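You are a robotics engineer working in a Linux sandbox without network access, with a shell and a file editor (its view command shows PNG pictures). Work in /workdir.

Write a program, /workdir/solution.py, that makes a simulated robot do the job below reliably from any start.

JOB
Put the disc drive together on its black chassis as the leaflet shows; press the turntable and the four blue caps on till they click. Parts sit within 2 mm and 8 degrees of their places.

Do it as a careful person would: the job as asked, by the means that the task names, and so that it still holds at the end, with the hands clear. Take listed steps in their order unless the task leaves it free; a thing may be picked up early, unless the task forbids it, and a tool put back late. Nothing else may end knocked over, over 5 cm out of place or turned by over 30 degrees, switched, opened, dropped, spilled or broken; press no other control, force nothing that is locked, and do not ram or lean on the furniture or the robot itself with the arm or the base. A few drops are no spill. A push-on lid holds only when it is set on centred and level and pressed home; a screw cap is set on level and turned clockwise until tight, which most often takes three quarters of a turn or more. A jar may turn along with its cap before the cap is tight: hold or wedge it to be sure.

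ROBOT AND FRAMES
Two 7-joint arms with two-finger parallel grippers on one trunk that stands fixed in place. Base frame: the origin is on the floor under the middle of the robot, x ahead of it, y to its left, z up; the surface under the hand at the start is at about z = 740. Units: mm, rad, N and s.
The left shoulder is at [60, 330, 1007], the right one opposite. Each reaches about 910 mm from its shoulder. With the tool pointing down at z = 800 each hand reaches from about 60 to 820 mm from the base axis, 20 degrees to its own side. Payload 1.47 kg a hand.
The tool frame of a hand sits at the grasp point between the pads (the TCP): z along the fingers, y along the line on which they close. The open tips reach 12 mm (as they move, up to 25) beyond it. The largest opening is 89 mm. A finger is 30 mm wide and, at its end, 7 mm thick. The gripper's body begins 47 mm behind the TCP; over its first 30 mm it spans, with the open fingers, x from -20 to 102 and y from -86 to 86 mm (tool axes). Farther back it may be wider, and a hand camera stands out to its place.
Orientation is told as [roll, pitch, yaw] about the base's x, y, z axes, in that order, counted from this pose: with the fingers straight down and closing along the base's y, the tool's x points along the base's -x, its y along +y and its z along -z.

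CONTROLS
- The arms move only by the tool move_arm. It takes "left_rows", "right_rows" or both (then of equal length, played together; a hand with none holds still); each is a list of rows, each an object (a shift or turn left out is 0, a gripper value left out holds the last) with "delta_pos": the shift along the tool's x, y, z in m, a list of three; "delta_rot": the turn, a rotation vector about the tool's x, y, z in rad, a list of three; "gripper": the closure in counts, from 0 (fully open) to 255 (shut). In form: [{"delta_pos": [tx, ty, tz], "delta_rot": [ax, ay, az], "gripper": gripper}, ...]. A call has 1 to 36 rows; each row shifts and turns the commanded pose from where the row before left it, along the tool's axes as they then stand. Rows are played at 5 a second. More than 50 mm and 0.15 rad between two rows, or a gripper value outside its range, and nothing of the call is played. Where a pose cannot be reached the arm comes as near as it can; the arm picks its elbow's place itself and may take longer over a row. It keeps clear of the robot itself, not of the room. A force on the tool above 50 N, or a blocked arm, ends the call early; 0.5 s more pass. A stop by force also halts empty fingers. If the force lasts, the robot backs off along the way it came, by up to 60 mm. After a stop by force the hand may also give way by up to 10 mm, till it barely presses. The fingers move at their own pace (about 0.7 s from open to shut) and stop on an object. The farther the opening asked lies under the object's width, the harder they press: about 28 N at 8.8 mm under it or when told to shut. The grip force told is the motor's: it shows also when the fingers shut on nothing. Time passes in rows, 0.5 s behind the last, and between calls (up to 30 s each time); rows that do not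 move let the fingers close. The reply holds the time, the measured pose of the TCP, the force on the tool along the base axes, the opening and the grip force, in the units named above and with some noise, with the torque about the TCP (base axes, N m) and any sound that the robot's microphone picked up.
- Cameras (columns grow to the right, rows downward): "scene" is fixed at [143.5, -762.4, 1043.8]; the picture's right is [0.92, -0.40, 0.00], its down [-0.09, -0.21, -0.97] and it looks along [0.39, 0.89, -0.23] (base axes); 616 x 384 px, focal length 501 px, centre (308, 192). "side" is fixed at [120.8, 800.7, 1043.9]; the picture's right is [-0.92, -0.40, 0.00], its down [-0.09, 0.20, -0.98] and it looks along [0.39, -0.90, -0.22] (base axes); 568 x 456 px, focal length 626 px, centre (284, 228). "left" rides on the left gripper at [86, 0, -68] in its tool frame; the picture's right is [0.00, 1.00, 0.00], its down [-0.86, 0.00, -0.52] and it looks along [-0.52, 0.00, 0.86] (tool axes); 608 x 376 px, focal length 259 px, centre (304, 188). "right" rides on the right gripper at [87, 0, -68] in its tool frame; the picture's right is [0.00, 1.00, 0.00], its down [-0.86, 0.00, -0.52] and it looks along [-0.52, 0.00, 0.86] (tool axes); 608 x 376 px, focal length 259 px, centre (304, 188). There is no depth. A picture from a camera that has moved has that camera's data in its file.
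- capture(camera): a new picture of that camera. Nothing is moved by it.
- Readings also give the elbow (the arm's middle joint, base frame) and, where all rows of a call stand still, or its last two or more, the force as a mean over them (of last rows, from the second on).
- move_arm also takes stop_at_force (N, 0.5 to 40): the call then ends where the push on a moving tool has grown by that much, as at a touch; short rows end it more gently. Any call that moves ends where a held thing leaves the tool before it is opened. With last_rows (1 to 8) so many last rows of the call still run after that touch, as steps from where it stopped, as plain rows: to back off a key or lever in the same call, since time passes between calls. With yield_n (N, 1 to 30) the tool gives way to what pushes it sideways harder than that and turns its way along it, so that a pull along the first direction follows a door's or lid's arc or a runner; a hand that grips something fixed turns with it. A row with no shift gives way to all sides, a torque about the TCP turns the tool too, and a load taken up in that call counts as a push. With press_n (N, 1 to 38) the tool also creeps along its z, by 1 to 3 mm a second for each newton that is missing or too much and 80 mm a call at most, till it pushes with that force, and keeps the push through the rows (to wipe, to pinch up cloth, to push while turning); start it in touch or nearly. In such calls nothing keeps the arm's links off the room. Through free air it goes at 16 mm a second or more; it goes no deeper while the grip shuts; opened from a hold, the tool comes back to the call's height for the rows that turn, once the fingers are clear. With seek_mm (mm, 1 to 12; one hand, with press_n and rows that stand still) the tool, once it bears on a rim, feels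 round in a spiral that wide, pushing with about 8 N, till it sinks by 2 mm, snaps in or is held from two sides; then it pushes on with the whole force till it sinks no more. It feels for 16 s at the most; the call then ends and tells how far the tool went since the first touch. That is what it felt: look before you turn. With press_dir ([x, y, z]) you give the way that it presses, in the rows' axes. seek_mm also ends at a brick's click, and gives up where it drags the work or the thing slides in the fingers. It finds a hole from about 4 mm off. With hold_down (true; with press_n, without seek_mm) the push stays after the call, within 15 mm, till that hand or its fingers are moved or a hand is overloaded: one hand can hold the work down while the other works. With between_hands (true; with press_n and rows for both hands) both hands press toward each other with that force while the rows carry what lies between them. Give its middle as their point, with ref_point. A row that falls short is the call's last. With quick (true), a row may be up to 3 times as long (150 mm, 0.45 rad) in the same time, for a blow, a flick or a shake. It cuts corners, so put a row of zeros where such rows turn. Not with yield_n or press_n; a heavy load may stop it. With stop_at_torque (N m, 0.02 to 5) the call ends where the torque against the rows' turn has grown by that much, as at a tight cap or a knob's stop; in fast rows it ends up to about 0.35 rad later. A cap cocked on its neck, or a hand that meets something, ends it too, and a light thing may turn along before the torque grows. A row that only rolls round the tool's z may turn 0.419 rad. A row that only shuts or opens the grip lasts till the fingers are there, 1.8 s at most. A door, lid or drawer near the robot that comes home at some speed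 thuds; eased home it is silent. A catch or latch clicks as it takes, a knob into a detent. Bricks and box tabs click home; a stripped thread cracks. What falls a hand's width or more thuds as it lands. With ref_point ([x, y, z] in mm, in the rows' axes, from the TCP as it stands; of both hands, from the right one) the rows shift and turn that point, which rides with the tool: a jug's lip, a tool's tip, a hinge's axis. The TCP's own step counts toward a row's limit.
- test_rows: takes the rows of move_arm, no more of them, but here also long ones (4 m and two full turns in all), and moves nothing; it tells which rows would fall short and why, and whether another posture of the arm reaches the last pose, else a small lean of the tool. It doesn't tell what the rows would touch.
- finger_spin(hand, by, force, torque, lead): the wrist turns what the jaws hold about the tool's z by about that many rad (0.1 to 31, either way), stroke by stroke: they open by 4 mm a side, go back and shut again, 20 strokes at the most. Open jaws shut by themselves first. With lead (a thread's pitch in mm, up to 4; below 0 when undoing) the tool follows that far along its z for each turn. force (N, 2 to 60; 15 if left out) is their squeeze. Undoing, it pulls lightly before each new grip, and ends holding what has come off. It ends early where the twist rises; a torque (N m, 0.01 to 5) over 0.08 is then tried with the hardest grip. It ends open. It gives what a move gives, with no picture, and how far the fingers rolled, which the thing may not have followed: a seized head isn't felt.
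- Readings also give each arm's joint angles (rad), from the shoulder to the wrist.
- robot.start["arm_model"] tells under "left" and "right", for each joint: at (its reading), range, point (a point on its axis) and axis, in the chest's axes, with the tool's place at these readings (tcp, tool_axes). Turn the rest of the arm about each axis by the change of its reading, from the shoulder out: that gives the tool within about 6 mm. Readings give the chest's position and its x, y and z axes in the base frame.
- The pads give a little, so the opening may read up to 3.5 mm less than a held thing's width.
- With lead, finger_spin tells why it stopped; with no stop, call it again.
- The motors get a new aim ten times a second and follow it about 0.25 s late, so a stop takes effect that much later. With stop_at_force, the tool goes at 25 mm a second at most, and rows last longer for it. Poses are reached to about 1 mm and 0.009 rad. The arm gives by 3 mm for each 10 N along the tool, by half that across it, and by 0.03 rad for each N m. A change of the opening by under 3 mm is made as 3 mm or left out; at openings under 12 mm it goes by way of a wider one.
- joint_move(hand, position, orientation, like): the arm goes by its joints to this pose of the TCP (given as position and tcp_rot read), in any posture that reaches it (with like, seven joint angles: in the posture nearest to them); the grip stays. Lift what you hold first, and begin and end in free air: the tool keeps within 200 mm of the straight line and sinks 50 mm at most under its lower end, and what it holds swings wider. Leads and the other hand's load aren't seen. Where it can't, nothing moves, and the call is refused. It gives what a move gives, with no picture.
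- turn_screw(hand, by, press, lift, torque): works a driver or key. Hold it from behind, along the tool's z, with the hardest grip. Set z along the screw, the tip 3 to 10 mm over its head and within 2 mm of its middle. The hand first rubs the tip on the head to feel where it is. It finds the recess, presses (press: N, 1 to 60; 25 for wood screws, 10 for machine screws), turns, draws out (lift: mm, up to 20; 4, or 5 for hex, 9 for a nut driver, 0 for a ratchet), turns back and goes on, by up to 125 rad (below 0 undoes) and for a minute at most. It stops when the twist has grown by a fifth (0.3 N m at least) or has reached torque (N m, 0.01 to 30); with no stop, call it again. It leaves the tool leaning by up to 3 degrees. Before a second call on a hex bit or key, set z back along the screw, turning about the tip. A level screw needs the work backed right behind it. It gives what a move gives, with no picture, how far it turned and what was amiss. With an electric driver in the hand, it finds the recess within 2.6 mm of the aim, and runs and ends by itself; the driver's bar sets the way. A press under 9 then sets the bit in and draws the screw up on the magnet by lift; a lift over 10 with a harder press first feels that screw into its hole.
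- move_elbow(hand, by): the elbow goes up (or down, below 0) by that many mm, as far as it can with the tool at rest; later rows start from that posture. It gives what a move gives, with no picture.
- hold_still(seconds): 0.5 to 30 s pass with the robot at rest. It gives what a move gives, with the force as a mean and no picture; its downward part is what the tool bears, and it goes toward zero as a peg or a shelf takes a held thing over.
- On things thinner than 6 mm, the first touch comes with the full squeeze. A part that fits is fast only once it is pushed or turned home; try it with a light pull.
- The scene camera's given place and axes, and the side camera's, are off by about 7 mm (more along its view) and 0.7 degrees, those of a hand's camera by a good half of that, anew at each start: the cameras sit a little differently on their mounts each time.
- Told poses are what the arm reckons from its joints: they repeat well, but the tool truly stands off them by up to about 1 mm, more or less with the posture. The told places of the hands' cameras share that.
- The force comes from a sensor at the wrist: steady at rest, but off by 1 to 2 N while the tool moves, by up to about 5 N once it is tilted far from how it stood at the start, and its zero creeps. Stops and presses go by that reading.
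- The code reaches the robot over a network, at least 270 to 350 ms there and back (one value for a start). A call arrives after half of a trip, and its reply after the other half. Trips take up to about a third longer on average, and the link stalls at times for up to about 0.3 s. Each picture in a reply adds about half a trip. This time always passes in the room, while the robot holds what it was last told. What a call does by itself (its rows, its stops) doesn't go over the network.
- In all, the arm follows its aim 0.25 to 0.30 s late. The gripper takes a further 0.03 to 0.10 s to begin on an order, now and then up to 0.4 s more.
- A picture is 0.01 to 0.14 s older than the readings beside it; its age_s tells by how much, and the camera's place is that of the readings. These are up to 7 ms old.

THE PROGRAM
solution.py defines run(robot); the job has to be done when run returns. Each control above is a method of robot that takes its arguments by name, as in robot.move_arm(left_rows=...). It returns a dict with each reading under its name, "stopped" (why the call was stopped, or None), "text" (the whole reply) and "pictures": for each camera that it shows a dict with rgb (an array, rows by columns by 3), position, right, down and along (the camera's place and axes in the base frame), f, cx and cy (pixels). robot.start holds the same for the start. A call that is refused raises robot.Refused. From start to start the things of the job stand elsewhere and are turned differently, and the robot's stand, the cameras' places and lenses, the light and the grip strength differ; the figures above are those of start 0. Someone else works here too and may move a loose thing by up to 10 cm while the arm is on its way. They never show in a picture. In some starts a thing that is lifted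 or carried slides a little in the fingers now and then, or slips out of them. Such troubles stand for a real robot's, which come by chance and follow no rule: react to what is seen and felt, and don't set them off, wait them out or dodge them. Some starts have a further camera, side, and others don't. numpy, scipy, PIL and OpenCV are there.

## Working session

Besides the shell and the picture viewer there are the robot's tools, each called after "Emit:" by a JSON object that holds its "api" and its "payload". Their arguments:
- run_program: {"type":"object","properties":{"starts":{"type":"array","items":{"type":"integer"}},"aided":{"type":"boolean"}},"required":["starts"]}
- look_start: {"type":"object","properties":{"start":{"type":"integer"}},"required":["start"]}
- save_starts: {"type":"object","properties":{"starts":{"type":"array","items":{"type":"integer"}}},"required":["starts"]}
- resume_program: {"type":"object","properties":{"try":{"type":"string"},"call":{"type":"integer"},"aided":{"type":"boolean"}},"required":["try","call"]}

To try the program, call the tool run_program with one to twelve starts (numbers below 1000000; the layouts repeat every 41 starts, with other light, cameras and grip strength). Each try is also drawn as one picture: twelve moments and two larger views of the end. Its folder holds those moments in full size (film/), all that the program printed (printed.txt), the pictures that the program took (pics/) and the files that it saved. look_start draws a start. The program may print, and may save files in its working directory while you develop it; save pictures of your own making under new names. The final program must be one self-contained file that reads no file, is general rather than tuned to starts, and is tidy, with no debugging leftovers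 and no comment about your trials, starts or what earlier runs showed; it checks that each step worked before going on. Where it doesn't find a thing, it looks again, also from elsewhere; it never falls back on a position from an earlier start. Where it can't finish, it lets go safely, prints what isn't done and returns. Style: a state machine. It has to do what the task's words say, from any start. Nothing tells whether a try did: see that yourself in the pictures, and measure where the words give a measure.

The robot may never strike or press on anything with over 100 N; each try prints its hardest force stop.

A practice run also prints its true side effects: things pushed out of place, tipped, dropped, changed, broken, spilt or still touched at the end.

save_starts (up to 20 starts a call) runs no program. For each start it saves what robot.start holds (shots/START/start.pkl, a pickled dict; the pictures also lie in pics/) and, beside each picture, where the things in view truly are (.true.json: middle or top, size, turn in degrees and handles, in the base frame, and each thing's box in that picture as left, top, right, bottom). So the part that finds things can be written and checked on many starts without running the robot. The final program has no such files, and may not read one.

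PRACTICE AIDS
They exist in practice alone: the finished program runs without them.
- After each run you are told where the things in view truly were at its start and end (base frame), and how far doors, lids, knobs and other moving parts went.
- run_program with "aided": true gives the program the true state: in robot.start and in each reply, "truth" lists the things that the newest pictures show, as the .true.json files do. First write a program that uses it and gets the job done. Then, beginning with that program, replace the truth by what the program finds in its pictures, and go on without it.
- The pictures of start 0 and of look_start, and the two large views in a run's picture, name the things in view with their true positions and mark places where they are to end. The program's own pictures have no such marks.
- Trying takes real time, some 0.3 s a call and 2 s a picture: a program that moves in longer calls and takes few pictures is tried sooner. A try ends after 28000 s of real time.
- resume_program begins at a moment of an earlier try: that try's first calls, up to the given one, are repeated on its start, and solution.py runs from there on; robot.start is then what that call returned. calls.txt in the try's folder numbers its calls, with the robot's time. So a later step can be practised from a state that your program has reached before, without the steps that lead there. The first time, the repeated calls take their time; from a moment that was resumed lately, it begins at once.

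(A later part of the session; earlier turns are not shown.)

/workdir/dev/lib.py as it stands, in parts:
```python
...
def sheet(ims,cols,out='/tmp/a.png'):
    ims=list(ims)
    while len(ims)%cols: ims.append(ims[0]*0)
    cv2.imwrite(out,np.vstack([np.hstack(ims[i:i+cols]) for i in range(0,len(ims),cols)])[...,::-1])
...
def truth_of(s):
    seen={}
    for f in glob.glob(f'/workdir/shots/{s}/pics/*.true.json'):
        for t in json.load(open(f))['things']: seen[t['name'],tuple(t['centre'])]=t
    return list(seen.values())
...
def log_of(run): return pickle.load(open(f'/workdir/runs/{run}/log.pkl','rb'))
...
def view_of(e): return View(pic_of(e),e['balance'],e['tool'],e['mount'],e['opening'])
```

```bash
cd /workdir; cat src/e_find.py src/f_arm.py src/g_plan.py
```

```text
# ---------------------------------------------------------------- finding things

def best_rectangle(worth, size, cell, origin, yaws):
    """The frame of the rectangle that covers most worth on a map, and the mean worth in it."""
    found = []
    for yaw in yaws:
        outline = cv2.boxPoints(((0, 0), tuple(np.divide(size, cell)), np.degrees(yaw)))
        half = int(np.abs(outline).max()) + 1
        patch = cv2.fillConvexPoly(np.zeros((2 * half + 1,) * 2, np.float32), np.int32(np.rint(outline + half)), 1)
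        means = cv2.filter2D(np.float32(worth), -1, patch.T / patch.sum(), borderType=cv2.BORDER_CONSTANT)
        place = np.unravel_index(means.argmax(), means.shape)
        found.append((means[place], pose(origin + np.r_[place, 0] * cell, turn(Z * yaw))))
    return max(found, key=lambda item: item[0])


def find_bench(views):
    """Rough frames of the board and of the chassis on it, or None. Their y axes point away from the robot."""
    cell, origin, cells = 4, np.array([150, -750, TABLE + 8]), (250, 375)
    points = origin + lattice(*map(range, cells), [0]) * cell
    tints = np.array([np.where(view.shows(points), view.tints_at(points), -1).reshape(cells) for view in views])
    green, wood, dark = ((tints == tint).sum(0) for tint in (GREEN, WOOD, DARK))
    seen = np.maximum((tints >= 0).sum(0), 1)
    cover, board = best_rectangle((green - wood) / seen, BOARD.high[:2] * 2, cell, origin,
                                  np.radians(np.arange(-150, -29, 3)))
    on_board = (np.abs(apply(inverse(board), points)[:, :2]) < BOARD.high[:2] - 10).all(1).reshape(cells)
    darkness, chassis = best_rectangle(np.where(on_board, (dark - green) / seen, -1), CHASSIS.high[:2] * 2, cell,
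                                       origin, bearing(board[:3, 0]) + np.radians([0, -6, 6]))
    return (board, chassis) if cover > 0.3 and darkness > 0.2 else None

# ---------------------------------------------------------------- the arms

WRIST_BACK, ARM_LENGTH = 247, 706
ROW_SHIFT, ROW_TURN, CALL_ROWS = 45, 0.14, 36


def swing_and_yaw(frame):
    swing = tipped_to(-frame[:3, 2])
    return turn_vector(swing), bearing(-swing.T @ frame[:3, 0])


class Arm:
    """One arm and its camera. It keeps track of the commanded pose, from which the rows are counted."""

    def __init__(self, robot, name):
        self.robot, self.name, self.side = robot, name, 1 if name == "left" else -1
        self.shoulder = np.add(robot.start["chest position"], (60, 330 * self.side, 0))
        self.balance = board_colour(robot.start["pictures"][name])
        self.mount = MOUNT
        self.note(robot.start)
        self.aim = self.tool

    def note(self, reply):
        def reading(key):
            return np.array(reply[f"{self.name}_{key}"], float)
        self.tool = pose(reading("position"), Rotation.from_euler("xyz", reading("tcp_rot")).as_matrix() @ tool_axes(0))
        self.opening, self.force = float(reading("grip_width")), reading("wrist_force")
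        self.joints, self.reply = reading("joint angles"), reply

    def view_of(self, picture):
        tool = pose(self.tool[:3, 3], camera_axes(picture) @ MOUNT[:3, :3].T)
        return View(picture, self.balance, tool, self.mount, self.opening)

    def look(self):
        view = self.view_of(self.robot.capture(camera=self.name)["pictures"][self.name])
        self.tool = view.tool
        return view

    def facing(self, frames):
        """The turn of the hand about its fingers: 0 with the camera turned away from the shoulder."""
        down, camera = frames[..., :3, 2], frames[..., :3, 0]
        level = camera - (down - Z) * camera[..., 2:] / np.minimum(down[..., 2:] - 1, -0.1)
        return self.side * (bearing(level) - bearing(frames[..., :3, 3] - WRIST_BACK * down - self.shoulder))

    def roll_at(self, frames):
        """About where the last joint stands at these poses."""
        return wrap(self.joints[6] + self.facing(frames) - self.facing(self.tool))

    def reaches(self, frames, spare=0.0):
        outward = frames[..., :3, 3] - WRIST_BACK * frames[..., :3, 2] - self.shoulder
        span = np.linalg.norm(outward, axis=-1)
        backward = -(unit(outward) * frames[..., :3, 2]).sum(-1)
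        return (span < ARM_LENGTH - spare) & (span > 200) & (backward < 0.35) & (np.abs(self.roll_at(frames)) < 2.7)

    def way(self, goals, row_shift=ROW_SHIFT):
        """Poses a row apart, from the commanded one through the goals; the wrist turns within its range."""
        frames = []
        for last, goal in zip([self.aim, *goals], goals):
            (swing, yaw), (new_swing, new_yaw) = swing_and_yaw(last), swing_and_yaw(goal)
            shift, spin = goal[:3, 3] - last[:3, 3], wrap(new_yaw - yaw)
            if abs(spin) > 0.2:
                roll = self.side * (self.roll_at(goal) - self.roll_at(last))
                spin = roll + wrap(spin - roll)
            count = int(max(np.linalg.norm(shift) / row_shift,
                            (np.linalg.norm(new_swing - swing) + abs(spin)) / ROW_TURN)) + 1
            frames += [pose(last[:3, 3] + share * shift,
                            turn(swing + share * (new_swing - swing)) @ tool_axes(yaw + share * spin))
                       for share in np.arange(1, count + 1) / count]
        return frames

    def rows(self, frames, opening=None):
        grip = {} if opening is None else {"gripper": int(np.clip(round((WIDEST - opening) / 0.349), 0, 255))}
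        steps = [inverse(before) @ after for before, after in zip([self.aim, *frames], frames)]
        return [{"delta_pos": (step[:3, 3] / 1000).tolist(), "delta_rot": turn_vector(step[:3, :3]).tolist(), **grip}
                for step in steps]

    def can_follow(self, goals):
        frames = self.way(goals)
        reply = self.robot.test_rows(**{f"{self.name}_rows": self.rows(frames[::-(len(frames) // CALL_ROWS + 1)][::-1])})
        return "every row is in reach" in reply

    def move(self, *goals, opening=None, rest=2, row_shift=ROW_SHIFT, **options):
        """Goes through the goals and rests for some rows. False if the move was stopped or fell short."""
        frames = self.way(goals, row_shift)
        frames += [(frames or [self.aim])[-1]] * rest
        for first in range(0, len(frames), CALL_ROWS):
            batch = frames[first:first + CALL_ROWS]
            self.note(self.robot.move_arm(**{f"{self.name}_rows": self.rows(batch, opening)}, **options))
            miss = difference(self.tool, batch[-1])
            if self.reply["stopped"] or np.linalg.norm(miss[:3]) > 6 or np.linalg.norm(miss[3:]) > 0.05:
                self.aim = self.tool
                return False
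            self.aim = batch[-1]
        return True

    def grip(self, opening):
        return self.move(opening=opening, rest=4)

    def rise(self, height, **options):
        return self.move(shifted(self.aim, Z * height), **options)

    def calibrate(self, views, chassis):
        """Finds the camera's place on the tool from the open fingers and the chassis, and returns the chassis."""
        guess, finger_views = chassis, [view for view in views if view.opening > WIDEST - 1]
        shifts = lattice(*[np.arange(-12, 12.1, 1.0)] * 3)
        support = sum(Outline(view, OPEN_FINGERS, view.tool, own=True).support(-shifts @ view.tool[:3, :3].T)
                      for view in finger_views[:3])
        self.mount = shifted(self.mount, shifts[support.argmax()])
        for view in views:
            view.mount = self.mount
        chassis = max((slide(CHASSIS, nudged(guess, np.r_[0, 0, 0, 0, 0, yaw]), views, 21)
                       for yaw in np.radians(np.arange(-8, 9, 2))), key=lambda frame: edge_score(CHASSIS, frame, views))
        level = pose((*chassis[:2, 3], TABLE + 8), chassis[:3, :3])
        spread = np.array([5, 5, 4, 0.003, 0.003, 0.05, 5, 5, 6, 0.012, 0.012, 0.012])
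        for reach in (6, 4, 3, 2, 1.5, 1.2, 1, 1):
            outlines = [(Outline(view, CHASSIS, chassis), 1) for view in views]
            outlines += [(Outline(view, OPEN_FINGERS, view.tool, own=True), 0) for view in finger_views]
            slopes = np.vstack([np.c_[outline.slopes(chassis[:3, 3]) * in_room,
                                      -outline.slopes(outline.view.eye) @ np.kron(np.eye(2), outline.view.tool[:3, :3])]
                                for outline, in_room in outlines])
            gaps, weights = joined([outline.gaps(reach) for outline, _ in outlines])
            step = robust_step(slopes, gaps, weights, reach,
                               np.r_[difference(level, chassis), difference(MOUNT, self.mount)], spread)
            chassis, self.mount = nudged(chassis, step[:6]), nudged(self.mount, step[6:])
            for view in views:
                view.mount = self.mount
        return chassis

# ---------------------------------------------------------------- room, grasps and routes

class Relief:
    """A height map of the bench, a millimetre to a cell, with a tight and a roomy margin."""
    ORIGIN, CELLS = np.array([100, -800]), np.array([1100, 1600])

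    def __init__(self, heights, solids):
        self.heights = heights.copy()
        for shape, frame in solids:
            hull = apply(frame, shape.hull)
            (x0, y0), (x1, y1) = self.cells(hull.min(0) - 1), self.cells(hull.max(0) + 2)
            points = lattice(np.arange(x0, x1), np.arange(y0, y1), [0]) + (*self.ORIGIN, 0)
            above, into = np.array([*hull.mean(0)[:2], 1e5]), inverse(frame)
            tops = above[2] * (1 - shape.entries(apply(into, above), apply(into, points * (1, 1, 0) + Z * TABLE)).min(0)
                               * (1 - TABLE / above[2]))
            patch = self.heights[x0:x1, y0:y1]
            np.maximum(patch, tops.reshape(patch.shape), out=patch, casting="unsafe")
        self.tight, self.roomy = (cv2.dilate(self.heights, cv2.getStructuringElement(cv2.MORPH_ELLIPSE, (size, size)))
                                  for size in (3, 9))

    @classmethod
    def around(cls, board):
        """The board on its table; what stands farther off is unknown and counts as ever higher."""
        points = lattice(*map(range, cls.CELLS), [0]) + (*cls.ORIGIN, 0)
        x, y, _ = apply(inverse(board), points).T
        outside = np.maximum(np.abs(x) - BOARD.high[0], y - BOARD.high[1])
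        heights = TABLE + np.clip((outside - 70) * 0.9, 0, 150)
        return cls(np.float32(heights).reshape(cls.CELLS), [(BOARD, board)])

    def cells(self, points):
        cells = np.clip(np.rint(points[..., :2] - self.ORIGIN), 0, self.CELLS - 1).astype(int)
        return cells[..., 0], cells[..., 1]

    def headroom(self, frames, points):
        """For each frame, how far its lowest point stays above the tight and above the roomy map."""
        placed = points @ frames[..., :3, :3].swapaxes(-1, -2) + frames[..., None, :3, 3]
        cells = self.cells(placed)
        return [(placed[..., 2] - heights[cells]).min(-1) for heights in (self.tight, self.roomy)]


@dataclass
class Grasp:
    """A way to hold a part: the tool's pose in the part's frame, which may be spun by any of spins."""
    cost: float
    width: float
    tool: np.ndarray
    spins: np.ndarray
    points: np.ndarray


@cache
def grasps_for(kind):
    """All holds that give the pads enough to grip and keep the gripper off the part, the best first."""
    count, found = kind.sides or 24, []
    spins = np.array([spun(np.eye(4), angle) for angle in np.arange(count) * 2 * np.pi / count])
    for rank, (yaw, width, low, high, length) in enumerate(kind.holds):
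        tip, points = tip_reach(width), gripper_points(width)
        anchor = np.array([*kind.handle, (low + high) / 2])
        face = lattice(np.arange(-length / 2, length / 2 + 1, 2), [0], np.arange(low, high, 0.5) - anchor[2])
        leans = np.radians([0, 10, -10, 18, -20, -30, -40, -50, -62, -75, -90, 90])
        for lean, offset, depth, flip in lattice(leans, (0, 4, -4, 7, -7, 10, -10, 12, -12), np.arange(-3, 13, 1.5),
                                                 (0, np.pi)[:1 + (kind.sides == 1)]):
            pad = np.array([offset, 0, tip - depth])
            x, _, z = (face @ tool_axes(0, lean) + pad).T
            touched = face[(np.abs(x) < 14) & (z < tip - 1), 2]
            axes = tool_axes(yaw + flip, lean)
            tool = pose(anchor - axes @ pad, axes)
            if len(touched) and np.ptp(touched) >= 3 and not kind.shape.hides(Z * 1e5, apply(tool, points) - Z).any():
                cost = 0.4 * rank + 2 * abs(lean) + 0.04 * abs(offset) + 0.25 * max(0, 9 - np.ptp(touched))
                found.append(Grasp(cost + 0.01 * abs(depth), width, tool, spins, points))
    return sorted(found, key=lambda grasp: grasp.cost)


def pose_costs(arm, tools, points, relief):
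    """What speaks against standing at each of these tool poses; inf where the arm can't."""
    raised = tools.copy()
    raised[:, 2, 3] += 45
    costs = np.full(len(tools), np.inf)
    able = arm.reaches(tools, 4) & arm.reaches(raised, 2) & (tools[:, 2, 2] < -0.3) & (np.abs(tools[:, 2, 1]) < 0.5)
    if able.any():
        tools = tools[able]
        tight, roomy = relief.headroom(tools, points)
        costs[able] = (np.where(tight > 1.2, 0, np.inf) + 0.6 * (roomy < 2) + 4 * np.abs(tools[:, 2, 1])
                       + 1 + tools[:, 2, 2] + 0.3 * ~arm.reaches(tools, 25) + 0.4 * (np.abs(arm.roll_at(tools)) > 2.3))
    return costs


@dataclass
class Plan:
    """Pick with this arm and grasp; then bring the part to the goal of this number, spun by spin."""
    cost: float
    arm: Arm
    width: float
    held: np.ndarray
    goal: int
    spin: np.ndarray


def plan_transfer(arm, kind, start, goals, relief, limit=np.inf):
    """The cheapest plan to take the part from start to one of the goals, which are (frame, cost); or None."""
    best = None
    for grasp in grasps_for(kind):
        if grasp.cost >= limit:
            break
        tools = grasp.spins @ grasp.tool
        rolls = arm.roll_at(start @ tools)
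        picking = grasp.cost + pose_costs(arm, start @ tools, grasp.points, relief) + 0.04 * np.abs(rolls - arm.joints[6])
        for number, (goal, extra) in enumerate(goals):
            if picking.min() + extra >= limit:
                continue
            placing = extra + pose_costs(arm, goal @ tools, grasp.points, relief)
            costs = picking[:, None] + placing + 0.06 * np.abs(rolls[:, None] - arm.roll_at(goal @ tools))
            if costs.min() < limit:
                limit, (pick, place) = costs.min(), np.unravel_index(costs.argmin(), costs.shape)
                best = Plan(limit, arm, grasp.width, inverse(tools[pick]), number,
                            grasp.spins[place] @ inverse(grasp.spins[pick]))
    return best


def viewpoints(arm, target, spots, distance, relief, wish=None):
    """Tool poses, all turned alike, that show the target at these spots (right, down) of the picture; or []."""
    roll, lean = wish or (arm.joints[6], 0.0)
    yaws, leans, distances = lattice(swing_and_yaw(arm.aim)[1] + np.arange(24) * np.pi / 12,
                                     (0, 0.3, -0.3, -0.6, -0.85), distance * np.array([1, 1.25, 1.55, 1.9])).T
    axes = np.array([tool_axes(*angles) for angles in zip(yaws, leans)])
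    sights = unit(np.c_[spots, np.ones(len(spots))]) @ arm.mount[:3, :3].T
    tools = np.tile(np.eye(4), (len(axes), len(spots), 1, 1))
    tools[..., :3, :3] = axes[:, None]
    tools[..., :3, 3] = target - (arm.mount[:3, 3] + distances[:, None, None] * sights) @ axes.swapaxes(1, 2)
    able = (arm.reaches(tools, 6) & (relief.headroom(tools, gripper_points(arm.opening))[1] > 14)).all(1)
    costs = 2 * np.abs(leans - lean) + 0.25 * np.abs(arm.roll_at(tools[:, 0]) - roll) + 3 * distances / distance
    return list(tools[np.where(able, costs, np.inf).argmin()]) if able.any() else []


def routes(arm, goal, points, relief, hub):
    """Ways to the goal on which these points of the tool stay clear: the lowest first, then round by the hub."""
    for detour in (False, True):
        for level in (0, *max(min(arm.aim[2, 3], goal[2, 3]), 760) + np.array([15, 30, 50, 80, 120])):
            up, over = (pose((*frame[:2, 3], max(frame[2, 3], level)), frame[:3, :3]) for frame in (arm.aim, goal))
            turning = [pose((*hub[:2], max(up[2, 3], over[2, 3])), frame[:3, :3]) for frame in (up, over)] * detour
            frames = np.array(arm.way([up, *turning, over], 8)[len(arm.way([up], 8)) - 1:])
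            if relief.headroom(frames, points)[1].min() > 5:
                yield [up, *turning, over, goal]
```

```bash
cd /workdir; cat src/h_job.py dev/hooks.py dev/x_truth.py dev/lib.py dev/build.py
```

```text
# ---------------------------------------------------------------- the job

@dataclass(eq=False)
class Thing:
    """Something loose on the bench: the kinds it may be, the likeliest first, and the room it takes."""
    kinds: list
    shape: Shape
    frame: np.ndarray


class Stuck(Exception):
    """The arm has no safe way to where it should go."""


AROUND = ((-0.55, -0.1), (0, -0.5), (0.55, -0.1))


class Assembly:
    def __init__(self, robot):
        self.robot, self.arms = robot, [Arm(robot, "left"), Arm(robot, "right")]
        self.arm = None
        self.things, self.built = [], {}

    def run(self):
        state = self.set_up
        while state:
            state = state()

    def solids(self, without=None):
        return [(CHASSIS, self.chassis), *[(seat.kind.shape, frame) for seat, frame in self.built.items()],
                *[(thing.shape, thing.frame) for thing in self.things if thing is not without]]

    def relief(self, without=None):
        return Relief(self.ground.heights, self.solids(without))

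    def base_of(self, seat):
        return dict(self.solids()[:1 + len(self.built)])[seat.base]

    def travel(self, goal, relief, opening=None, load=np.zeros((0, 3))):
        arm = self.arm
        points = np.vstack([gripper_points(arm.opening), gripper_points(opening or arm.opening), load])
        for way in itertools.islice(routes(arm, goal, points, relief, self.board[:3, 3] - 110 * X), 4):
            if arm.can_follow(way):
                if arm.move(*way, opening=opening):
                    return
                break
        raise Stuck

    def use(self, arm):
        if arm is not self.arm:
            self.arm = self.arms[arm is self.arms[0]]
            park = pose((400, 470 * self.arm.side, 1010), tool_axes(self.arm.side * 1.9))
            self.travel(park, self.relief())
            self.arm = arm

    def look_at(self, target, spots, distance, wish=None):
        relief, views = self.relief(), []
        tools = viewpoints(self.arm, target, spots, distance, relief, wish)
        if tools and np.linalg.norm((tools[-1] - self.arm.aim)[:3, 3]) < np.linalg.norm((tools[0] - self.arm.aim)[:3, 3]):
            tools.reverse()
        for tool in tools:
            self.travel(tool, relief)
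            views.append(self.arm.look())
        return views

    def set_up(self):
        pictures = self.robot.start["pictures"]
        views = [arm.view_of(pictures[arm.name]) for arm in self.arms]
        scene = pictures["scene"]
        views.append(View(scene, board_colour(scene), pose(scene["position"], camera_axes(scene))))
        self.board, self.chassis = find_bench(views)
        self.leaflet = self.board @ pose((0, 175, -8), turn(X * LEAFLET_SLOPE))
        self.ground = Relief(Relief.around(self.board).heights, [(LEAFLET, self.leaflet)])
        for arm in self.arms:
            self.use(arm)
            middle = self.chassis[:3, 3] + 10 * Z
            views = self.look_at(middle, ((-0.3, -0.1), (0.3, -0.25)), 200, (-1.9, 0))
            views += self.look_at(middle, ((0, -0.1),), 200, (-0.6, -0.3))
            self.chassis = arm.calibrate(views, self.chassis)
        return self.survey

    def choose(self):
        self.seat = next((seat for seat in SEATS if seat not in self.built), None)
        if self.seat is None:
            return None
        found = [thing for thing in self.things if self.seat.kind in thing.kinds]
        self.thing = min(found, key=lambda thing: tilt_of(thing.frame))
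        return self.examine

    def plan(self):
        seat, thing = self.seat, self.thing
        goal, relief = self.base_of(seat) @ pose(seat.place), self.relief(thing)
        self.goals = [(shifted(goal, Z * height), 0.15 * height) for height in (0, 3, 6) if height <= seat.mouth - 4]
        plans = [plan_transfer(arm, seat.kind, thing.frame, self.goals, relief) for arm in self.arms]
        self.transfer = min(filter(None, plans), key=lambda plan: plan.cost + 0.5 * (plan.arm is not self.arm))
        return self.pick

    def pick(self):
        plan, thing = self.transfer, self.thing
        arm, shape = plan.arm, thing.shape
        self.use(arm)
        self.travel(shifted(thing.frame @ inverse(plan.held), 26 * Z), self.relief(), plan.width + 8)
        view = arm.look()
        frame = slide(shape, thing.frame, [view], 3)
        thing.frame = refine(shape, frame, [view], (2, 2, 0.3, 0.01, 0.01, 0.02))
        tool = thing.frame @ inverse(plan.held)
        arm.move(shifted(tool, 16 * Z), rest=0)
        arm.move(tool, stop_at_force=6)
        arm.grip(plan.width - 9)
        view = arm.look()
        self.held = inverse(arm.tool) @ thing.frame
        self.held = self.in_hand(view)
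        self.things.remove(thing)
        arm.rise(12, row_shift=6, rest=0)
        return self.insert

    def in_hand(self, view):
        shape, frame = self.seat.kind.shape, view.tool @ self.held
        across = view.tool[:3, 1]
        axes = np.array([np.cross(across, Z), across, Z]).T
        found = refine(shape, slide(shape, frame, [view], 3), [view], (2, 2, 0.2, 0.02, 0.04, 0.02), axes=axes)
        return inverse(view.tool) @ found

    def insert(self):
        arm, seat, plan = self.arm, self.seat, self.transfer
        shape, place = seat.kind.shape, pose(seat.place) @ plan.spin
        base = self.base_of(seat)
        self.travel(shifted(base @ place, Z * (seat.mouth + 6)) @ inverse(self.held), self.relief(),
                    load=apply(self.held, shape.hull))
        view = arm.look()
        self.held = self.in_hand(view)
        blockers = [(shape, view.tool @ self.held), *[solid for solid in self.solids()[:1 + len(self.built)] if solid[0] is not seat.base]]
        tight = 0.3 if seat.base is SPINDLE_MOTOR else 1
        base = refine(seat.base, slide(seat.base, base, [view], 2.5, blockers), [view], (2, 2, tight, 0.003, 0.003, 0.005), blockers)
        goal = base @ place @ inverse(self.held)
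        arm.move(shifted(goal, Z * (seat.mouth + 2)))
        arm.move(shifted(goal, Z * (3 * plan.goal - 3 * (plan.goal == 0))), row_shift=3, stop_at_force=8)
        print('  height', (arm.tool - goal)[:3, 3], 'planned', 3 * plan.goal)
        if seat.clicks:
            arm.move(shifted(arm.aim, -12 * Z), row_shift=1.5, stop_at_force=35)
            print('  pressed', (arm.tool - goal)[:3, 3])
        arm.grip(plan.width + RELEASE)
        arm.move(shifted(arm.aim, Z * 28), row_shift=10)
        view = arm.look()
        self.built[seat] = base @ place
        if seat.kind in (DECKS, SPINDLE_MOTORS):
            self.built[seat] = refine(shape, base @ place, [view], (1, 1, 0.3, 0.003, 0.003, 0.01))
        return self.choose


def run(robot):
    Assembly(robot).run()

# ================= practice hooks
import pickle, time, traceback, zlib
np.set_printoptions(linewidth=200, suppress=True, precision=2)
LOG=[]; STATE={'name':'','truth':{}}
NAMES={'rubber damper':DAMPERS,'steel deck':DECKS,'spindle motor':SPINDLE_MOTORS,'feed motor':FEED_MOTORS,'laser sled':SLEDS,'small gear':SMALL_GEARS,'large gear':LARGE_GEARS,'turntable':TURNTABLES,'retaining cap':CAPS}
def _wrap(cls,name,f):
    old=getattr(cls,name); new=lambda self,*a,**k:f(old,self,*a,**k); setattr(cls,name,new)
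def _look(old,arm):
    r=arm.robot.capture(camera=arm.name); p=r['pictures'][arm.name]; v=arm.view_of(p); arm.tool=v.tool
    v.truth=r.get('truth'); STATE['last']=v.truth; v.number=len(LOG); job=STATE['job']
    LOG.append(dict(state=STATE['name'],arm=arm.name,pic={**p,'rgb':cv2.imencode('.png',p['rgb'])[1]},tool=v.tool,aim=arm.aim,mount=arm.mount,balance=arm.balance,opening=arm.opening,truth=v.truth,clock=arm.reply['clock'],
      seat=SEATS.index(job.seat) if getattr(job,'seat',None) else None,held=getattr(job,'held',None),thing=getattr(getattr(job,'thing',None),'frame',None),chassis=getattr(job,'chassis',None),board=getattr(job,'board',None),built={SEATS.index(s):f for s,f in job.built.items()}))
    return v
_wrap(Arm,'look',_look)
def _move(old,arm,*g,**k):
    aim=g[-1] if g else arm.aim; ok=old(arm,*g,**k); r=arm.reply; t=r['text']
    snd=[l for l in t.split('\n') if 'sound' in l.lower() or 'click' in l.lower() or 'thud' in l.lower()]
    if not ok or snd or VERBOSE or k.keys()-{'rest','opening','row_shift'}:
        print('    mv',arm.name[0],'t%.0f'%r['clock'],{a:b for a,b in k.items() if a not in('rest','row_shift')},'miss',difference(arm.tool,aim)[:3],'F',arm.force,'w',arm.opening,(r['stopped'] or '')[:70],snd or '')
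    return ok
_wrap(Arm,'move',_move)
def _follow(old,arm,g):
    f=arm.way(g); r=arm.robot.test_rows(**{f"{arm.name}_rows": arm.rows(f[::-(len(f)//CALL_ROWS+1)][::-1])}); ok='every row is in reach' in r
    if not ok: print('    cannot',arm.name,g[-1][:3,3],'roll',arm.roll_at(g[-1]),r['text'][-330:].replace('\n',' '))
    return ok
_wrap(Arm,'can_follow',_follow)
def _state(name):
    def f(old,job):
        STATE['name']=name; STATE['job']=job; r=old(job); s=getattr(job,'seat',None)
        extra=''
        if name=='plan' and r==job.pick:
            p=job.transfer; g=inverse(p.held); extra='%s cost %.1f w%d lean %.0f held %s goal %d'%(p.arm.name,p.cost,p.width,np.degrees(np.arcsin(-g[2,0])),p.held[:3,3],p.goal)
        if name=='examine' and job.thing is not None: extra='%s %s tilt %.0f'%([k.name for k in job.thing.kinds],job.thing.frame[:3,3],np.degrees(tilt_of(job.thing.frame)))
        if name!='choose': print('%s[%s]'%(name,s.kind.name if s else ''),'t%.0f'%max(a.reply['clock'] for a in job.arms),'#%d'%len(LOG),extra,flush=True)
        return r
    return f
def _in_hand(old,job,view,*a):
    h=old(job,view,*a)
    if h is None: print('    hand: none'); return h
    k=job.seat.kind; F=view.tool@h; m=apply(F,k.shape.middle); T=[t for t in view.truth or [] if NAMES.get(t['name']) is k]
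    t=min(T,key=lambda t:np.linalg.norm(t['centre']-m)) if T else None
    print('    hand d',difference(h@pose(k.shape.middle),job.held@pose(k.shape.middle))*[1,1,1,57,57,57],'e%.2f p%.2f'%(edge_score(k.shape,F,[view]),paint_score(k,F,[view])),*(['true-est',(t['centre']-m)@view.tool[:3,:3],t.get('tilt')] if t else []))
    return h
_wrap(Assembly,'in_hand',_in_hand)
VERBOSE=False
#EXTRA
for _n in ('set_up','survey','choose','examine','plan','pick','insert','press','check','set_down','finish'):
    if hasattr(Assembly,_n): _wrap(Assembly,_n,_state(_n))
_run=run
def run(robot):
    t=time.time()
    try: _run(robot)
    except Exception: print(traceback.format_exc()[-900:])
    finally: pickle.dump(LOG,open('log.pkl','wb')); print('real',round(time.time()-t),'cpu',round(time.process_time()))
def true_frame(t,b):
    k=NAMES[t['name']]; c=np.array(t['centre'],float); d=c[:2]-b; o=np.abs(d)-[155,350]
    out=np.r_[np.sign(d)*(np.arange(2)==o.argmax()),0]
    if k is DECKS and o.max()<0: out=unit(np.r_[d-[50,200],0])
    R=turn(np.cross(Z,out)*np.radians(t.get('tilt',0)))@turn(Z*(np.radians(t['yaw']) if k.sides else 0))
    return pose(c-R@[0,0,t['size'][2]/2],R)
def survey(self):
    self.board=self.chassis@pose((0,-40,0)); T={}
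    self.ground = Relief(Relief.around(self.board).heights, [(LEAFLET, self.board @ pose((0, 195, -8), turn(X * LEAFLET_SLOPE)))])
    for arm in self.arms[::-1]:
        self.use(arm)
        for x,y in ((0,85),(160,85),(320,85),(320,-85),(160,-85),(0,-85))[::arm.side]:
            for v in self.look_at(apply(self.board,(-x*arm.side,y,0)),((0,-0.2),),240,(-1.9,-0.3)):
                for t in v.truth: T[t['name'],tuple(t['centre'])]=t
    self.things=[Thing([NAMES[t['name']]],NAMES[t['name']].shape,true_frame(t,self.board[:2,3])) for t in T.values() if t['name'] in NAMES]
    return self.choose
def examine(self):
    th=self.thing; k=self.seat.kind; m=apply(th.frame,k.shape.middle)
    self.use(self.arms[int(m[1]<0)])
    V=self.look_at(m,AROUND,200 if k is DECKS else 145)
    t=min([t for t in V[-1].truth if NAMES.get(t['name']) is k],key=lambda t:np.linalg.norm(t['centre']-m))
    if np.linalg.norm(t['centre']-m)>5: th.frame=true_frame(t,self.board[:2,3]); print('moved'); return self.examine
    F0=true_frame(t,self.board[:2,3]); tl=.1 if t.get('tilt') else .002
    G=[F0]+([pose(F0[:3,3],turn(np.radians(t['tilt'])*heading(a))@turn(Z*np.radians(t['yaw']))) for a in np.arange(8)*np.pi/4] if t.get('tilt') and k is DECKS else [])
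    th.frame=max((refine(k.shape,slide(k.shape,F,V,3,depth=3),V,(3,3,3,tl,tl,.05),reaches=(4,2.5,1.8,1.3,1)) for F in G),key=lambda F:edge_score(k.shape,F,V))
    print('    ex',th.frame[:3,3]-F0[:3,3],'e%.2f p%.2f'%(edge_score(k.shape,th.frame,V),paint_score(k,th.frame,V)))
    return self.plan
Assembly.survey=survey; Assembly.examine=examine
import glob,pickle,sys
for _f in sorted(glob.glob('/workdir/src/*.py')): exec(compile(open(_f).read(),_f,'exec'))
np.set_printoptions(linewidth=200,suppress=True,precision=2)
def draw(view,items,scale=3,box=None):
    im=cv2.resize(view.rgb.clip(0,255).astype('u1'),None,fx=scale,fy=scale,interpolation=cv2.INTER_CUBIC); pts=[]
    for it in items:
        o=Outline(view,*it); pts.append(o.pixels)
        for u in (o.pixels+.5)*scale: cv2.circle(im,tuple(np.int32(u)),1 if scale>3 else 0,(255,0,255),-1)
    if box:
        p=np.vstack(pts); c=(p.min(0)+p.max(0))/2*scale if len(p) else np.array([304,188])*scale; w,h=box
        im=cv2.copyMakeBorder(im,h,h,w,w,0); x,y=np.int32(c)+[w//2,h//2]; im=im[y:y+h,x:x+w]
    return im
def sheet(ims,cols,out='/tmp/a.png'):
    ims=list(ims)
    while len(ims)%cols: ims.append(ims[0]*0)
    cv2.imwrite(out,np.vstack([np.hstack(ims[i:i+cols]) for i in range(0,len(ims),cols)])[...,::-1])
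import json
def truth_of(s):
    seen={}
    for f in glob.glob(f'/workdir/shots/{s}/pics/*.true.json'):
        for t in json.load(open(f))['things']: seen[t['name'],tuple(t['centre'])]=t
    return list(seen.values())
def board_of(s):
    for t in truth_of(s):
        if 'board' in t['name']: return np.array(t['centre'][:2])
    for t in truth_of(s):
        if 'chassis' in t['name']: return np.array(t['centre'][:2])-[40,0]
def raw_proj(p,P):
    q=(np.asarray(P,float)-p['position'])@np.array([p['right'],p['down'],p['along']]).T
    return (q[...,:2]/np.maximum(q[...,2:],1)*p['f']+[p['cx']-.5,p['cy']-.5]).astype('f4')
NAMES={'rubber damper':DAMPERS,'steel deck':DECKS,'spindle motor':SPINDLE_MOTORS,'feed motor':FEED_MOTORS,'laser sled':SLEDS,'small gear':SMALL_GEARS,'large gear':LARGE_GEARS,'turntable':TURNTABLES,'retaining cap':CAPS}
BOARDS=pickle.load(open('/workdir/dev/boards.pkl','rb'))
def true_frame(t,b):
    k=NAMES[t['name']]; c=np.array(t['centre'],float); d=c[:2]-b; o=np.abs(d)-[155,350]
    out=np.r_[np.sign(d)*(np.arange(2)==o.argmax()),0]
    if k is DECKS and o.max()<0: out=unit(np.r_[d-[50,200],0])
    R=turn(np.cross(Z,out)*np.radians(t.get('tilt',0)))@turn(Z*(np.radians(t['yaw']) if k.sides else 0))
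    return pose(c-R@[0,0,t['size'][2]/2],R)
def log_of(run): return pickle.load(open(f'/workdir/runs/{run}/log.pkl','rb'))
def pic_of(e): return {**e['pic'],'rgb':cv2.imdecode(e['pic']['rgb'],1)}
def view_of(e): return View(pic_of(e),e['balance'],e['tool'],e['mount'],e['opening'])
import glob,sys
s='\n'.join(open(f).read().rstrip('\n')+'\n\n' for f in sorted(glob.glob('/workdir/src/*.py'))).rstrip('\n')+'\n'
if sys.argv[1:]!=['final']:
    s+=open('/workdir/dev/hooks.py').read().replace('#EXTRA','\n'.join(open('/workdir/dev/'+f).read() for f in sys.argv[1:]))
open('/workdir/solution.py','w').write(s); exec(compile(s,'s','exec'),{'__name__':'__main__'}); print(s.count('\n'),'lines')
```

```bash
cd /workdir; ls runs; ls runs/008_start7; cat runs/008_start7/printed.txt | head -150; cat dev/p1.py; cat dev/a3.py
```

```text
004_start0
005_start0
006_start27
007_start2
007_start4
007_start5
008_start23
008_start7
calls.txt
film
film.png
log.pkl
pics
printed.txt
solution.py
set_up[] t38 #6 
survey[] t90 #18 
    ex [ 0.56 -0.88  1.33] e0.71 p0.85
examine[damper] t100 #21 ['damper'] [388.56 161.12 749.33] tilt 0
plan[damper] t100 #21 right cost 0.8 w15 lean -0 held [ 0.    0.   26.47] goal 0
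    mv r t114 {'stop_at_force': 6} miss [-0.7   0.36 -1.79] F [-0.2  0.3  0.3] w 22.8  
    hand d [ 0.26 -0.93  0.    0.02  0.47  0.  ] e0.28 p0.31 true-est [-1.07  1.26  1.31] 1
pick[damper] t118 #23 
    hand d [-0.09  0.06  0.01  0.18  0.07 -0.  ] e0.39 p-0.13 true-est [-0.9   0.56  1.32] 1
    mv r t126 {'stop_at_force': 8} miss [-0.18  0.63  4.38] F [0.  0.2 0.3] w 13.9 stopped in row 10 (right hand): the force on the tool changed by as mu 
  height [-0.18  0.63  1.38] planned 0
insert[damper] t130 #25 
    ex [ 0.28 -1.47  1.62] e0.72 p0.88
examine[damper] t145 #28 ['damper'] [710.28  34.53 741.62] tilt 0
plan[damper] t145 #28 left cost 2.8 w15 lean -30 held [-15.     0.    25.66] goal 2
    mv l t153 {'stop_at_force': 6} miss [-0.87  0.71 -0.75] F [ 0.5 -0.1  0.7] w 22.8  
    hand d [-0.08  0.72 -0.05  0.04 -0.67  0.02] e0.39 p0.12 true-est [-0.43 -1.81  1.62] 0
pick[damper] t157 #30 
    hand d [-0.27 -1.43 -0.15  0.13 -1.22  0.08] e0.32 p0.42 true-est [-1.04 -0.08  1.16] 1
    mv l t165 {'stop_at_force': 8} miss [-1.51 -0.16 -0.88] F [-0.3 -0.3 -0.5] w 14.5  
  height [-1.51 -0.16  5.12] planned 6
insert[damper] t169 #32 
    ex [-0.38  0.19  0.77] e0.74 p0.86
examine[damper] t184 #35 ['damper'] [ 578.62 -241.81  748.77] tilt 0
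plan[damper] t184 #35 right cost 0.8 w15 lean -0 held [ 0.    0.   26.47] goal 0
    mv r t192 {'stop_at_force': 6} miss [-0.27 -0.83 -0.72] F [ 0.1 -0.3  0.2] w 21.4  
    hand d [ 1.11  0.87  0.    0.07  0.32 -0.  ] e0.34 p0.26 true-est [-0.03 -0.71  0.75] 0
pick[damper] t196 #37 
    hand d [-0.06 -0.06  0.   -0.   -0.11  0.  ] e0.34 p0.09 true-est [-0.59 -0.55  0.44] 0
    mv r t204 {'stop_at_force': 8} miss [ 0.12 -0.67  4.32] F [ 0.  -0.3  1.2] w 13.9 stopped in row 11 (right hand): the force on the tool changed by as mu 
  height [ 0.12 -0.67  1.32] planned 0
insert[damper] t208 #39 
    ex [ 0.62 -0.38  0.97] e0.71 p0.86
examine[damper] t222 #42 ['damper'] [394.62 212.62 748.97] tilt 0
plan[damper] t222 #42 left cost 1.0 w15 lean -0 held [ 4.    0.   26.47] goal 0
    mv l t230 {'stop_at_force': 6} miss [-0.82 -0.02 -0.64] F [ 0.4 -0.1 -0.1] w 21.4  
    hand d [ 0.41 -0.01  0.    0.03  0.51 -0.  ] e0.28 p0.75 true-est [-1.1   1.32  0.97] 0
pick[damper] t234 #44 
    hand d [ 2.08  0.29 -0.03 -0.03 -0.35 -0.  ] e0.23 p0.42 true-est [-4.13  0.44  4.07] 13
    mv l t241 {'stop_at_force': 8} miss [ 0.22  1.65 19.72] F [-0.5  0.2 -0.5] w 11.9 stopped in row 4 (left hand): the force on the tool changed by as much 
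  height [ 0.22  1.65 16.72] planned 0
insert[damper] t245 #46 
    ex [ 0.7  -0.55  1.12] e0.64 p0.84
examine[deck] t255 #49 ['deck'] [593.7  151.45 756.12] tilt 0
plan[deck] t255 #49 left cost 0.9 w4 lean 10 held [ -5.39 -45.    33.61] goal 0
    mv l t266 {'stop_at_force': 6} miss [-0.96 -0.69 -0.67] F [ 0.2 -0.2 -0.1] w 12.5  
    hand d [0.09 0.88 0.06 0.13 0.09 0.06] e0.61 p0.88 true-est [-0.85  0.43  1.11] 0
pick[deck] t270 #51 
    hand d [-0.01  0.02  0.11 -0.36 -0.08 -0.05] e0.63 p0.76 true-est [ 1.12 -0.56  1.76] 1
    mv l t281 {'stop_at_force': 8} miss [ 0.94 -0.43 15.46] F [ 0.5  0.  -0.3] w 4.0 stopped in row 5 (left hand): the force on the tool changed by as much 
  height [ 0.94 -0.43 12.46] planned 0
insert[deck] t284 #53 
    ex [-0.26  0.26  1.11] e0.61 p-0.23
examine[spindle motor] t301 #56 ['spindle motor'] [ 371.74 -297.74  740.61] tilt 0
plan[spindle motor] t301 #56 right cost 1.8 w24 lean -0 held [ 7.    0.   33.44] goal 0
    mv r t310 {'stop_at_force': 6} miss [-0.03 -0.86 -1.01] F [ 0.1 -0.2  0.2] w 32.0  
    hand d [-0.21  0.75 -0.01  0.21 -0.61  0.  ] e0.58 p-0.58 true-est [ 0.68  0.31 -0.17] 0
pick[spindle motor] t314 #58 
    hand d [-0.02  0.03 -0.02  0.25  0.01  0.  ] e0.42 p-0.73 true-est [0.42 0.12 0.25] 1
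    mv r t322 {'stop_at_force': 8} miss [ 1.35  0.04 12.99] F [0.8 1.1 1.2] w 24.1 stopped in row 3 (right hand): the force on the tool changed by as muc 
  height [1.35 0.04 9.99] planned 0
insert[spindle motor] t325 #60 
    ex [ 0.05 -0.18  0.82] e0.50 p0.70
examine[feed motor] t335 #63 ['feed motor'] [ 502.05 -265.18  748.32] tilt 0
plan[feed motor] t335 #63 right cost 0.4 w16 lean -0 held [ 0.    0.   34.48] goal 0
    mv r t344 {'stop_at_force': 6} miss [-1.55 -0.78 -0.3 ] F [ 0.2 -0.1  0. ] w 23.8  
    hand d [-0.53 -1.47  0.01 -0.34 -0.91 -0.01] e0.36 p0.55 true-est [-0.25  0.82 -0.2 ] 0
pick[feed motor] t348 #65 
    hand d [-0.3   0.17  0.01 -0.31  1.28 -0.01] e0.44 p0.49 true-est [ 0.46  0.69 -0.2 ] 1
    mv r t355 {'stop_at_force': 8} miss [-2.1  -0.3   3.63] F [ 0.2 -0.4  0.8] w 15.2 stopped in row 5 (right hand): the force on the tool changed by as muc 
  height [-2.1  -0.3   0.63] planned 0
insert[feed motor] t359 #67 
moved
examine[sled] t369 #70 ['sled'] [ 582.  -347.   747.5] tilt 0
    ex [-0.32  0.42  1.84] e0.69 p0.82
examine[sled] t378 #73 ['sled'] [ 581.68 -346.58  749.34] tilt 0
plan[sled] t378 #73 right cost 0.8 w26 lean -0 held [ 0.    0.   29.88] goal 0
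    mv r t387 {'stop_at_force': 6} miss [ 0.57 -0.61 -1.21] F [0.4 0.2 0.3] w 34.0  
    hand d [ 0.23  0.04 -0.01 -0.16 -0.15  1.02] e0.63 p0.18 true-est [-0.81  0.25  0.83] 0
pick[sled] t391 #75 
    hand d [ 0.07 -0.07 -0.03  0.23  0.07 -0.25] e0.61 p-0.22 true-est [-0.44  0.38  1.56] 0
    mv r t399 {'stop_at_force': 8} miss [ 0.74 -0.17  1.98] F [-0.1 -0.4  4. ] w 26.1  
  height [ 0.74 -0.17 -1.02] planned 0
insert[sled] t403 #77 
    ex [ 0.43 -0.79  2.19] e0.48 p0.75
examine[small gear] t418 #80 ['small gear'] [416.43   8.21 749.69] tilt 0
plan[small gear] t418 #80 left cost 2.1 w11 lean -0 held [-12.     0.    30.86] goal 0
    mv l t425 {'stop_at_force': 6} miss [-1.57  0.01 -0.07] F [-0.1  0.2 -0.1] w 18.8  
    hand d [ 0.17  1.36  0.01 -0.05 -1.14 -0.02] e0.43 p0.80 true-est [-0.56  0.38  1.23] 0
pick[small gear] t429 #82 
    hand d [-0.16  0.01  0.   -0.07 -1.17 -0.02] e0.42 p0.85 true-est [-0.26  0.37  1.51] 1
    mv l t436 {'stop_at_force': 8} miss [ 0.13 -1.43 17.62] F [0.  0.1 0.3] w 11.2 stopped in row 4 (left hand): the force on the tool changed by as much 
  height [ 0.13 -1.43 14.62] planned 0
insert[small gear] t440 #84 
    ex [-0.26  0.25  1.44] e0.52 p0.49
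examine[large gear] t454 #87 ['large gear'] [ 462.74 -423.75  748.94] tilt 0
plan[large gear] t454 #87 right cost 1.6 w12 lean -0 held [12.   -0.   30.89] goal 0
    mv r t462 {'stop_at_force': 6} miss [ 0.09 -0.98 -1.75] F [-0.1  0.2  0.4] w 20.1  
    hand d [ 0.12  0.79 -0.    0.09 -0.43  0.  ] e0.40 p0.07 true-est [-0.35  0.6   0.44] 0
pick[large gear] t466 #89 
    mv r t469 {'opening': None} miss [-25.16 -84.69  -8.8 ] F [0.3 0.2 0.3] w 2.0 stopped in row 7 (right hand): the held thing left the tool; the comma 
   Assembly(robot).run()
    ~~~~~~~~~~~~~~~~~~~^^
  File "solution.py", line 853, in run
    state = state()
  File "solution.py", line 986, in <lambda>
    old=getattr(cls,name); new=lambda self,*a,**k:f(old,self,*a,**k); setattr(cls,name,new)
                                                  ~^^^^^^^^^^^^^^^^^
  File "solution.py", line 1008, in f
    STATE['name']=name; STATE['job']=job; r=old(job); s=getattr(job,'seat',None)
                                            ~~~^^^^^
  File "solution.py", line 954, in insert
    self.travel(shifted(base @ place, Z * (seat.mouth + 6)) @ inverse(self.held), self.relief(),
    ~~~~~~~~~~~^^^^^^^^^^^^^^^^^^^^^^^^^^^^^^^^^^^^^^^^^^^^^^^^^^^^^^^^^^^^^^^^^^^^^^^^^^^^^^^^^
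                load=apply(self.held, shape.hull))
                ^^^^^^^^^^^^^^^^^^^^^^^^^^^^^^^^^^
  File "solution.py", line 873, in travel
    raise Stuck
<run_path>.Stuck

real 487 cpu 21
from lib import *
import time
from types import SimpleNamespace as NS
t=time.time(); print({k.name:len(grasps_for(k)) for k in NAMES.values()},time.time()-t)
for s in map(int,sys.argv[1:]):
    t=time.time(); S=pickle.load(open(f'../shots/{s}/start.pkl','rb')); b=BOARDS[s]; arms=[Arm(NS(start=S),h) for h in('left','right')]
    board=pose((*b,748),turn(-Z*np.pi/2)); ch=shifted(board,(40,0,0)); base=Relief.around(board)
    leaf=pose((b[0]+205,b[1],740),board[:3,:3]@turn(X*LEAFLET_SLOPE))
    things=[[NAMES[x['name']],true_frame(x,b)] for x in truth_of(s) if x['name'] in NAMES]
    built=[(CHASSIS,ch),(LEAFLET,leaf)]; out=[]
    for seat in SEATS:
        i=[k for k,_ in things].index(seat.kind); k,F=things.pop(i)
        goal=dict(built)[seat.base]@pose(seat.place)
        R=Relief(base.heights,built+[(k.shape,f) for k,f in things])
        goals=[(shifted(goal,Z*h),.15*h) for h in (0,3,6) if h<=seat.mouth-4]
        if tilt_of(F)>.15: F=pose((b[0]-100,b[1],748))
        P=[p for a in arms if (p:=plan_transfer(a,k,F,goals,R))]
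        if P:
            p=min(P,key=lambda p:p.cost); g=inverse(p.held); lean=np.degrees(np.arcsin(-g[2,0]))
            out.append(f'{k.name[:3]}:{p.arm.name[0]}{p.cost:.1f}/{lean:.0f}/h{p.goal}'+(f'/w{p.width}' if len(k.holds)>1 else ''))
        else: out.append(k.name.upper())
        built.append((k.shape,goal))
    print(s,b,' '.join(out),round(time.time()-t))
import lib,sys
from meas import *
from types import SimpleNamespace as NS
C=Cylinder
MODELS={
'damper':(dict(r=7.5,h=12,f=3,f2=9,w=6.3,ho=2.2),lambda p:Shape(C(p.r,0,p.f),C(p.w,1,11),C(p.r,p.f2,p.h),Marks(circle(p.ho,p.h)))),
'sled':(dict(a=26,b=36,z0=5,h=17,s=3,lr=4.8,li=3,lz=17.2),lambda p:Shape(Box(p.a,p.b,p.z0,p.h),*[Box(p.a,p.s,0,p.z0+.3,at=(0,k*(p.b-p.s)/2)) for k in(-1,1)],Marks(circle(p.lr,p.lz),circle(p.li,p.lz)))),
'feed motor':(dict(r=8,b=8.5,r2=7.6,h=19),lambda p:Shape(C(p.r,0,p.b),C(p.r2,p.b-.5,p.h))),
'spindle motor':(dict(r=12,h=14.3,br=4,bh=16,sr=1.4,st=24.5),lambda p:Shape(C(p.r,0,p.h),C(p.br,13,p.bh),C(p.sr,14,p.st))),
'small gear':(dict(r=8.7,h=5,hr=5.5,t=13,ho=1.6),lambda p:Shape(C(p.r,0,p.h),C(p.hr,4,p.t),Marks(circle(p.ho,p.t)))),
'large gear':(dict(r=12.2,h=5,hr=6,t=13,ho=1.6),lambda p:Shape(C(p.r,0,p.h),C(p.hr,4,p.t),Marks(circle(p.ho,p.t)))),
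'turntable':(dict(r=15,h=5.8,hr=7.5,t=11.7,ri=10.5),lambda p:Shape(C(p.r,0,p.h),C(p.hr,4,p.t),Marks(circle(p.ri,p.h)))),
'cap':(dict(r=7,h=13,g=10.5),lambda p:Shape(C(p.r,0,p.h),Marks(circle(p.r,p.g))))}
Ls=[lib.log_of(r) for r in sys.argv[1].split(',')]
for name in sys.argv[2:]:
    par,mk=MODELS[name]; par=dict(par); sig={k:.7 for k in par}; G=[]
    for L in Ls:
        for i,e in enumerate(L):
            if e['state']=='pick' and L[i-1]['state']=='examine' and lib.SEATS[e['seat']].kind.name==name and lib.tilt_of(e['thing'])<.03:
                F=e['thing'].copy(); F[2,3]=748 if F[2,3]>745 else 740; n=f'v{len(G)}p'; V=[]
                for x in L[i-3:i+1]:
                    if x['arm']==L[i-1]['arm']:
                        T=x['tool']@x['mount']; p=lib.pic_of(x); fmask(p); p['m'][:]=0; V.append((p,T)); add6(par,sig,f'{n}{len(V)}_',.1,1e-4)
                G.append((F,n,V)); add6(par,sig,n,1,1e-5); sig[n+'2']=.4; sig[n+'5']=.02 if name=='sled' else 0
    def scene(p):
        sh=mk(NS(**p)); return [(v,nudged(T,six(p,f'{n}{j+1}_')),sh,nudged(F,six(p,n)),0) for F,n,V in G for j,(v,T) in enumerate(V)]
    par=solve(par,sig,scene,ks=(3,2,1.5,1.2,1.2),out='/tmp/a.png',crop=(300,300),cols=6,scale=4); print(name,len(G),end=' '); show(par); print('  dz',[round(float(par[n+'2']),2) for _,n,_ in G])
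```

```bash
cd /workdir; cat > /tmp/t.py <<'E'
exec(open('/workdir/dev/lib.py').read())
L=log_of('008_start7')
sheet([view_of(e).rgb.clip(0,255).astype('u1') for e in L[6:18]],3)
for t in truth_of(7): print(t['name'],t['centre'],t['size'],t.get('yaw'),t.get('tilt'))
E
rm -f /tmp/a.png; python /tmp/t.py
```

```text
rubber damper [388.0, 162.0, 754.0] [15.0, 15.0, 12.0] -105.0 0
rubber damper [710.0, 36.0, 746.0] [15.0, 15.0, 12.0] 166.0 0
rubber damper [579.0, -242.0, 754.0] [15.0, 15.0, 12.0] 48.0 0
rubber damper [394.0, 213.0, 754.0] [15.0, 15.0, 12.0] 27.0 0
steel deck [593.0, 152.0, 765.0] [128.0, 98.0, 20.0] 91.0 0
spindle motor [372.0, -298.0, 752.0] [24.0, 24.0, 25.0] 21.0 0
feed motor [502.0, -265.0, 757.0] [16.0, 16.0, 19.0] -167.0 0
small gear [416.0, 9.0, 754.0] [17.0, 17.0, 13.0] -112.0 0
large gear [463.0, -424.0, 754.0] [24.0, 24.0, 13.0] 156.0 0
laser sled [488.0, -329.0, 756.0] [26.0, 36.0, 17.0] 178.0 0
retaining cap [645.0, -214.0, 754.0] [14.0, 14.0, 13.0] -35.0 0
retaining cap [447.0, -98.0, 754.0] [14.0, 14.0, 13.0] 164.0 0
retaining cap [452.0, -179.0, 754.0] [14.0, 14.0, 13.0] -147.0 0
retaining cap [596.0, -382.0, 754.0] [14.0, 14.0, 13.0] 126.0 0
turntable [657.0, -282.0, 754.0] [30.0, 30.0, 12.0] 21.0 0
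green antistatic board [541.0, -100.0, 747.0] [700.0, 310.0, 15.0] -90.0 0
```

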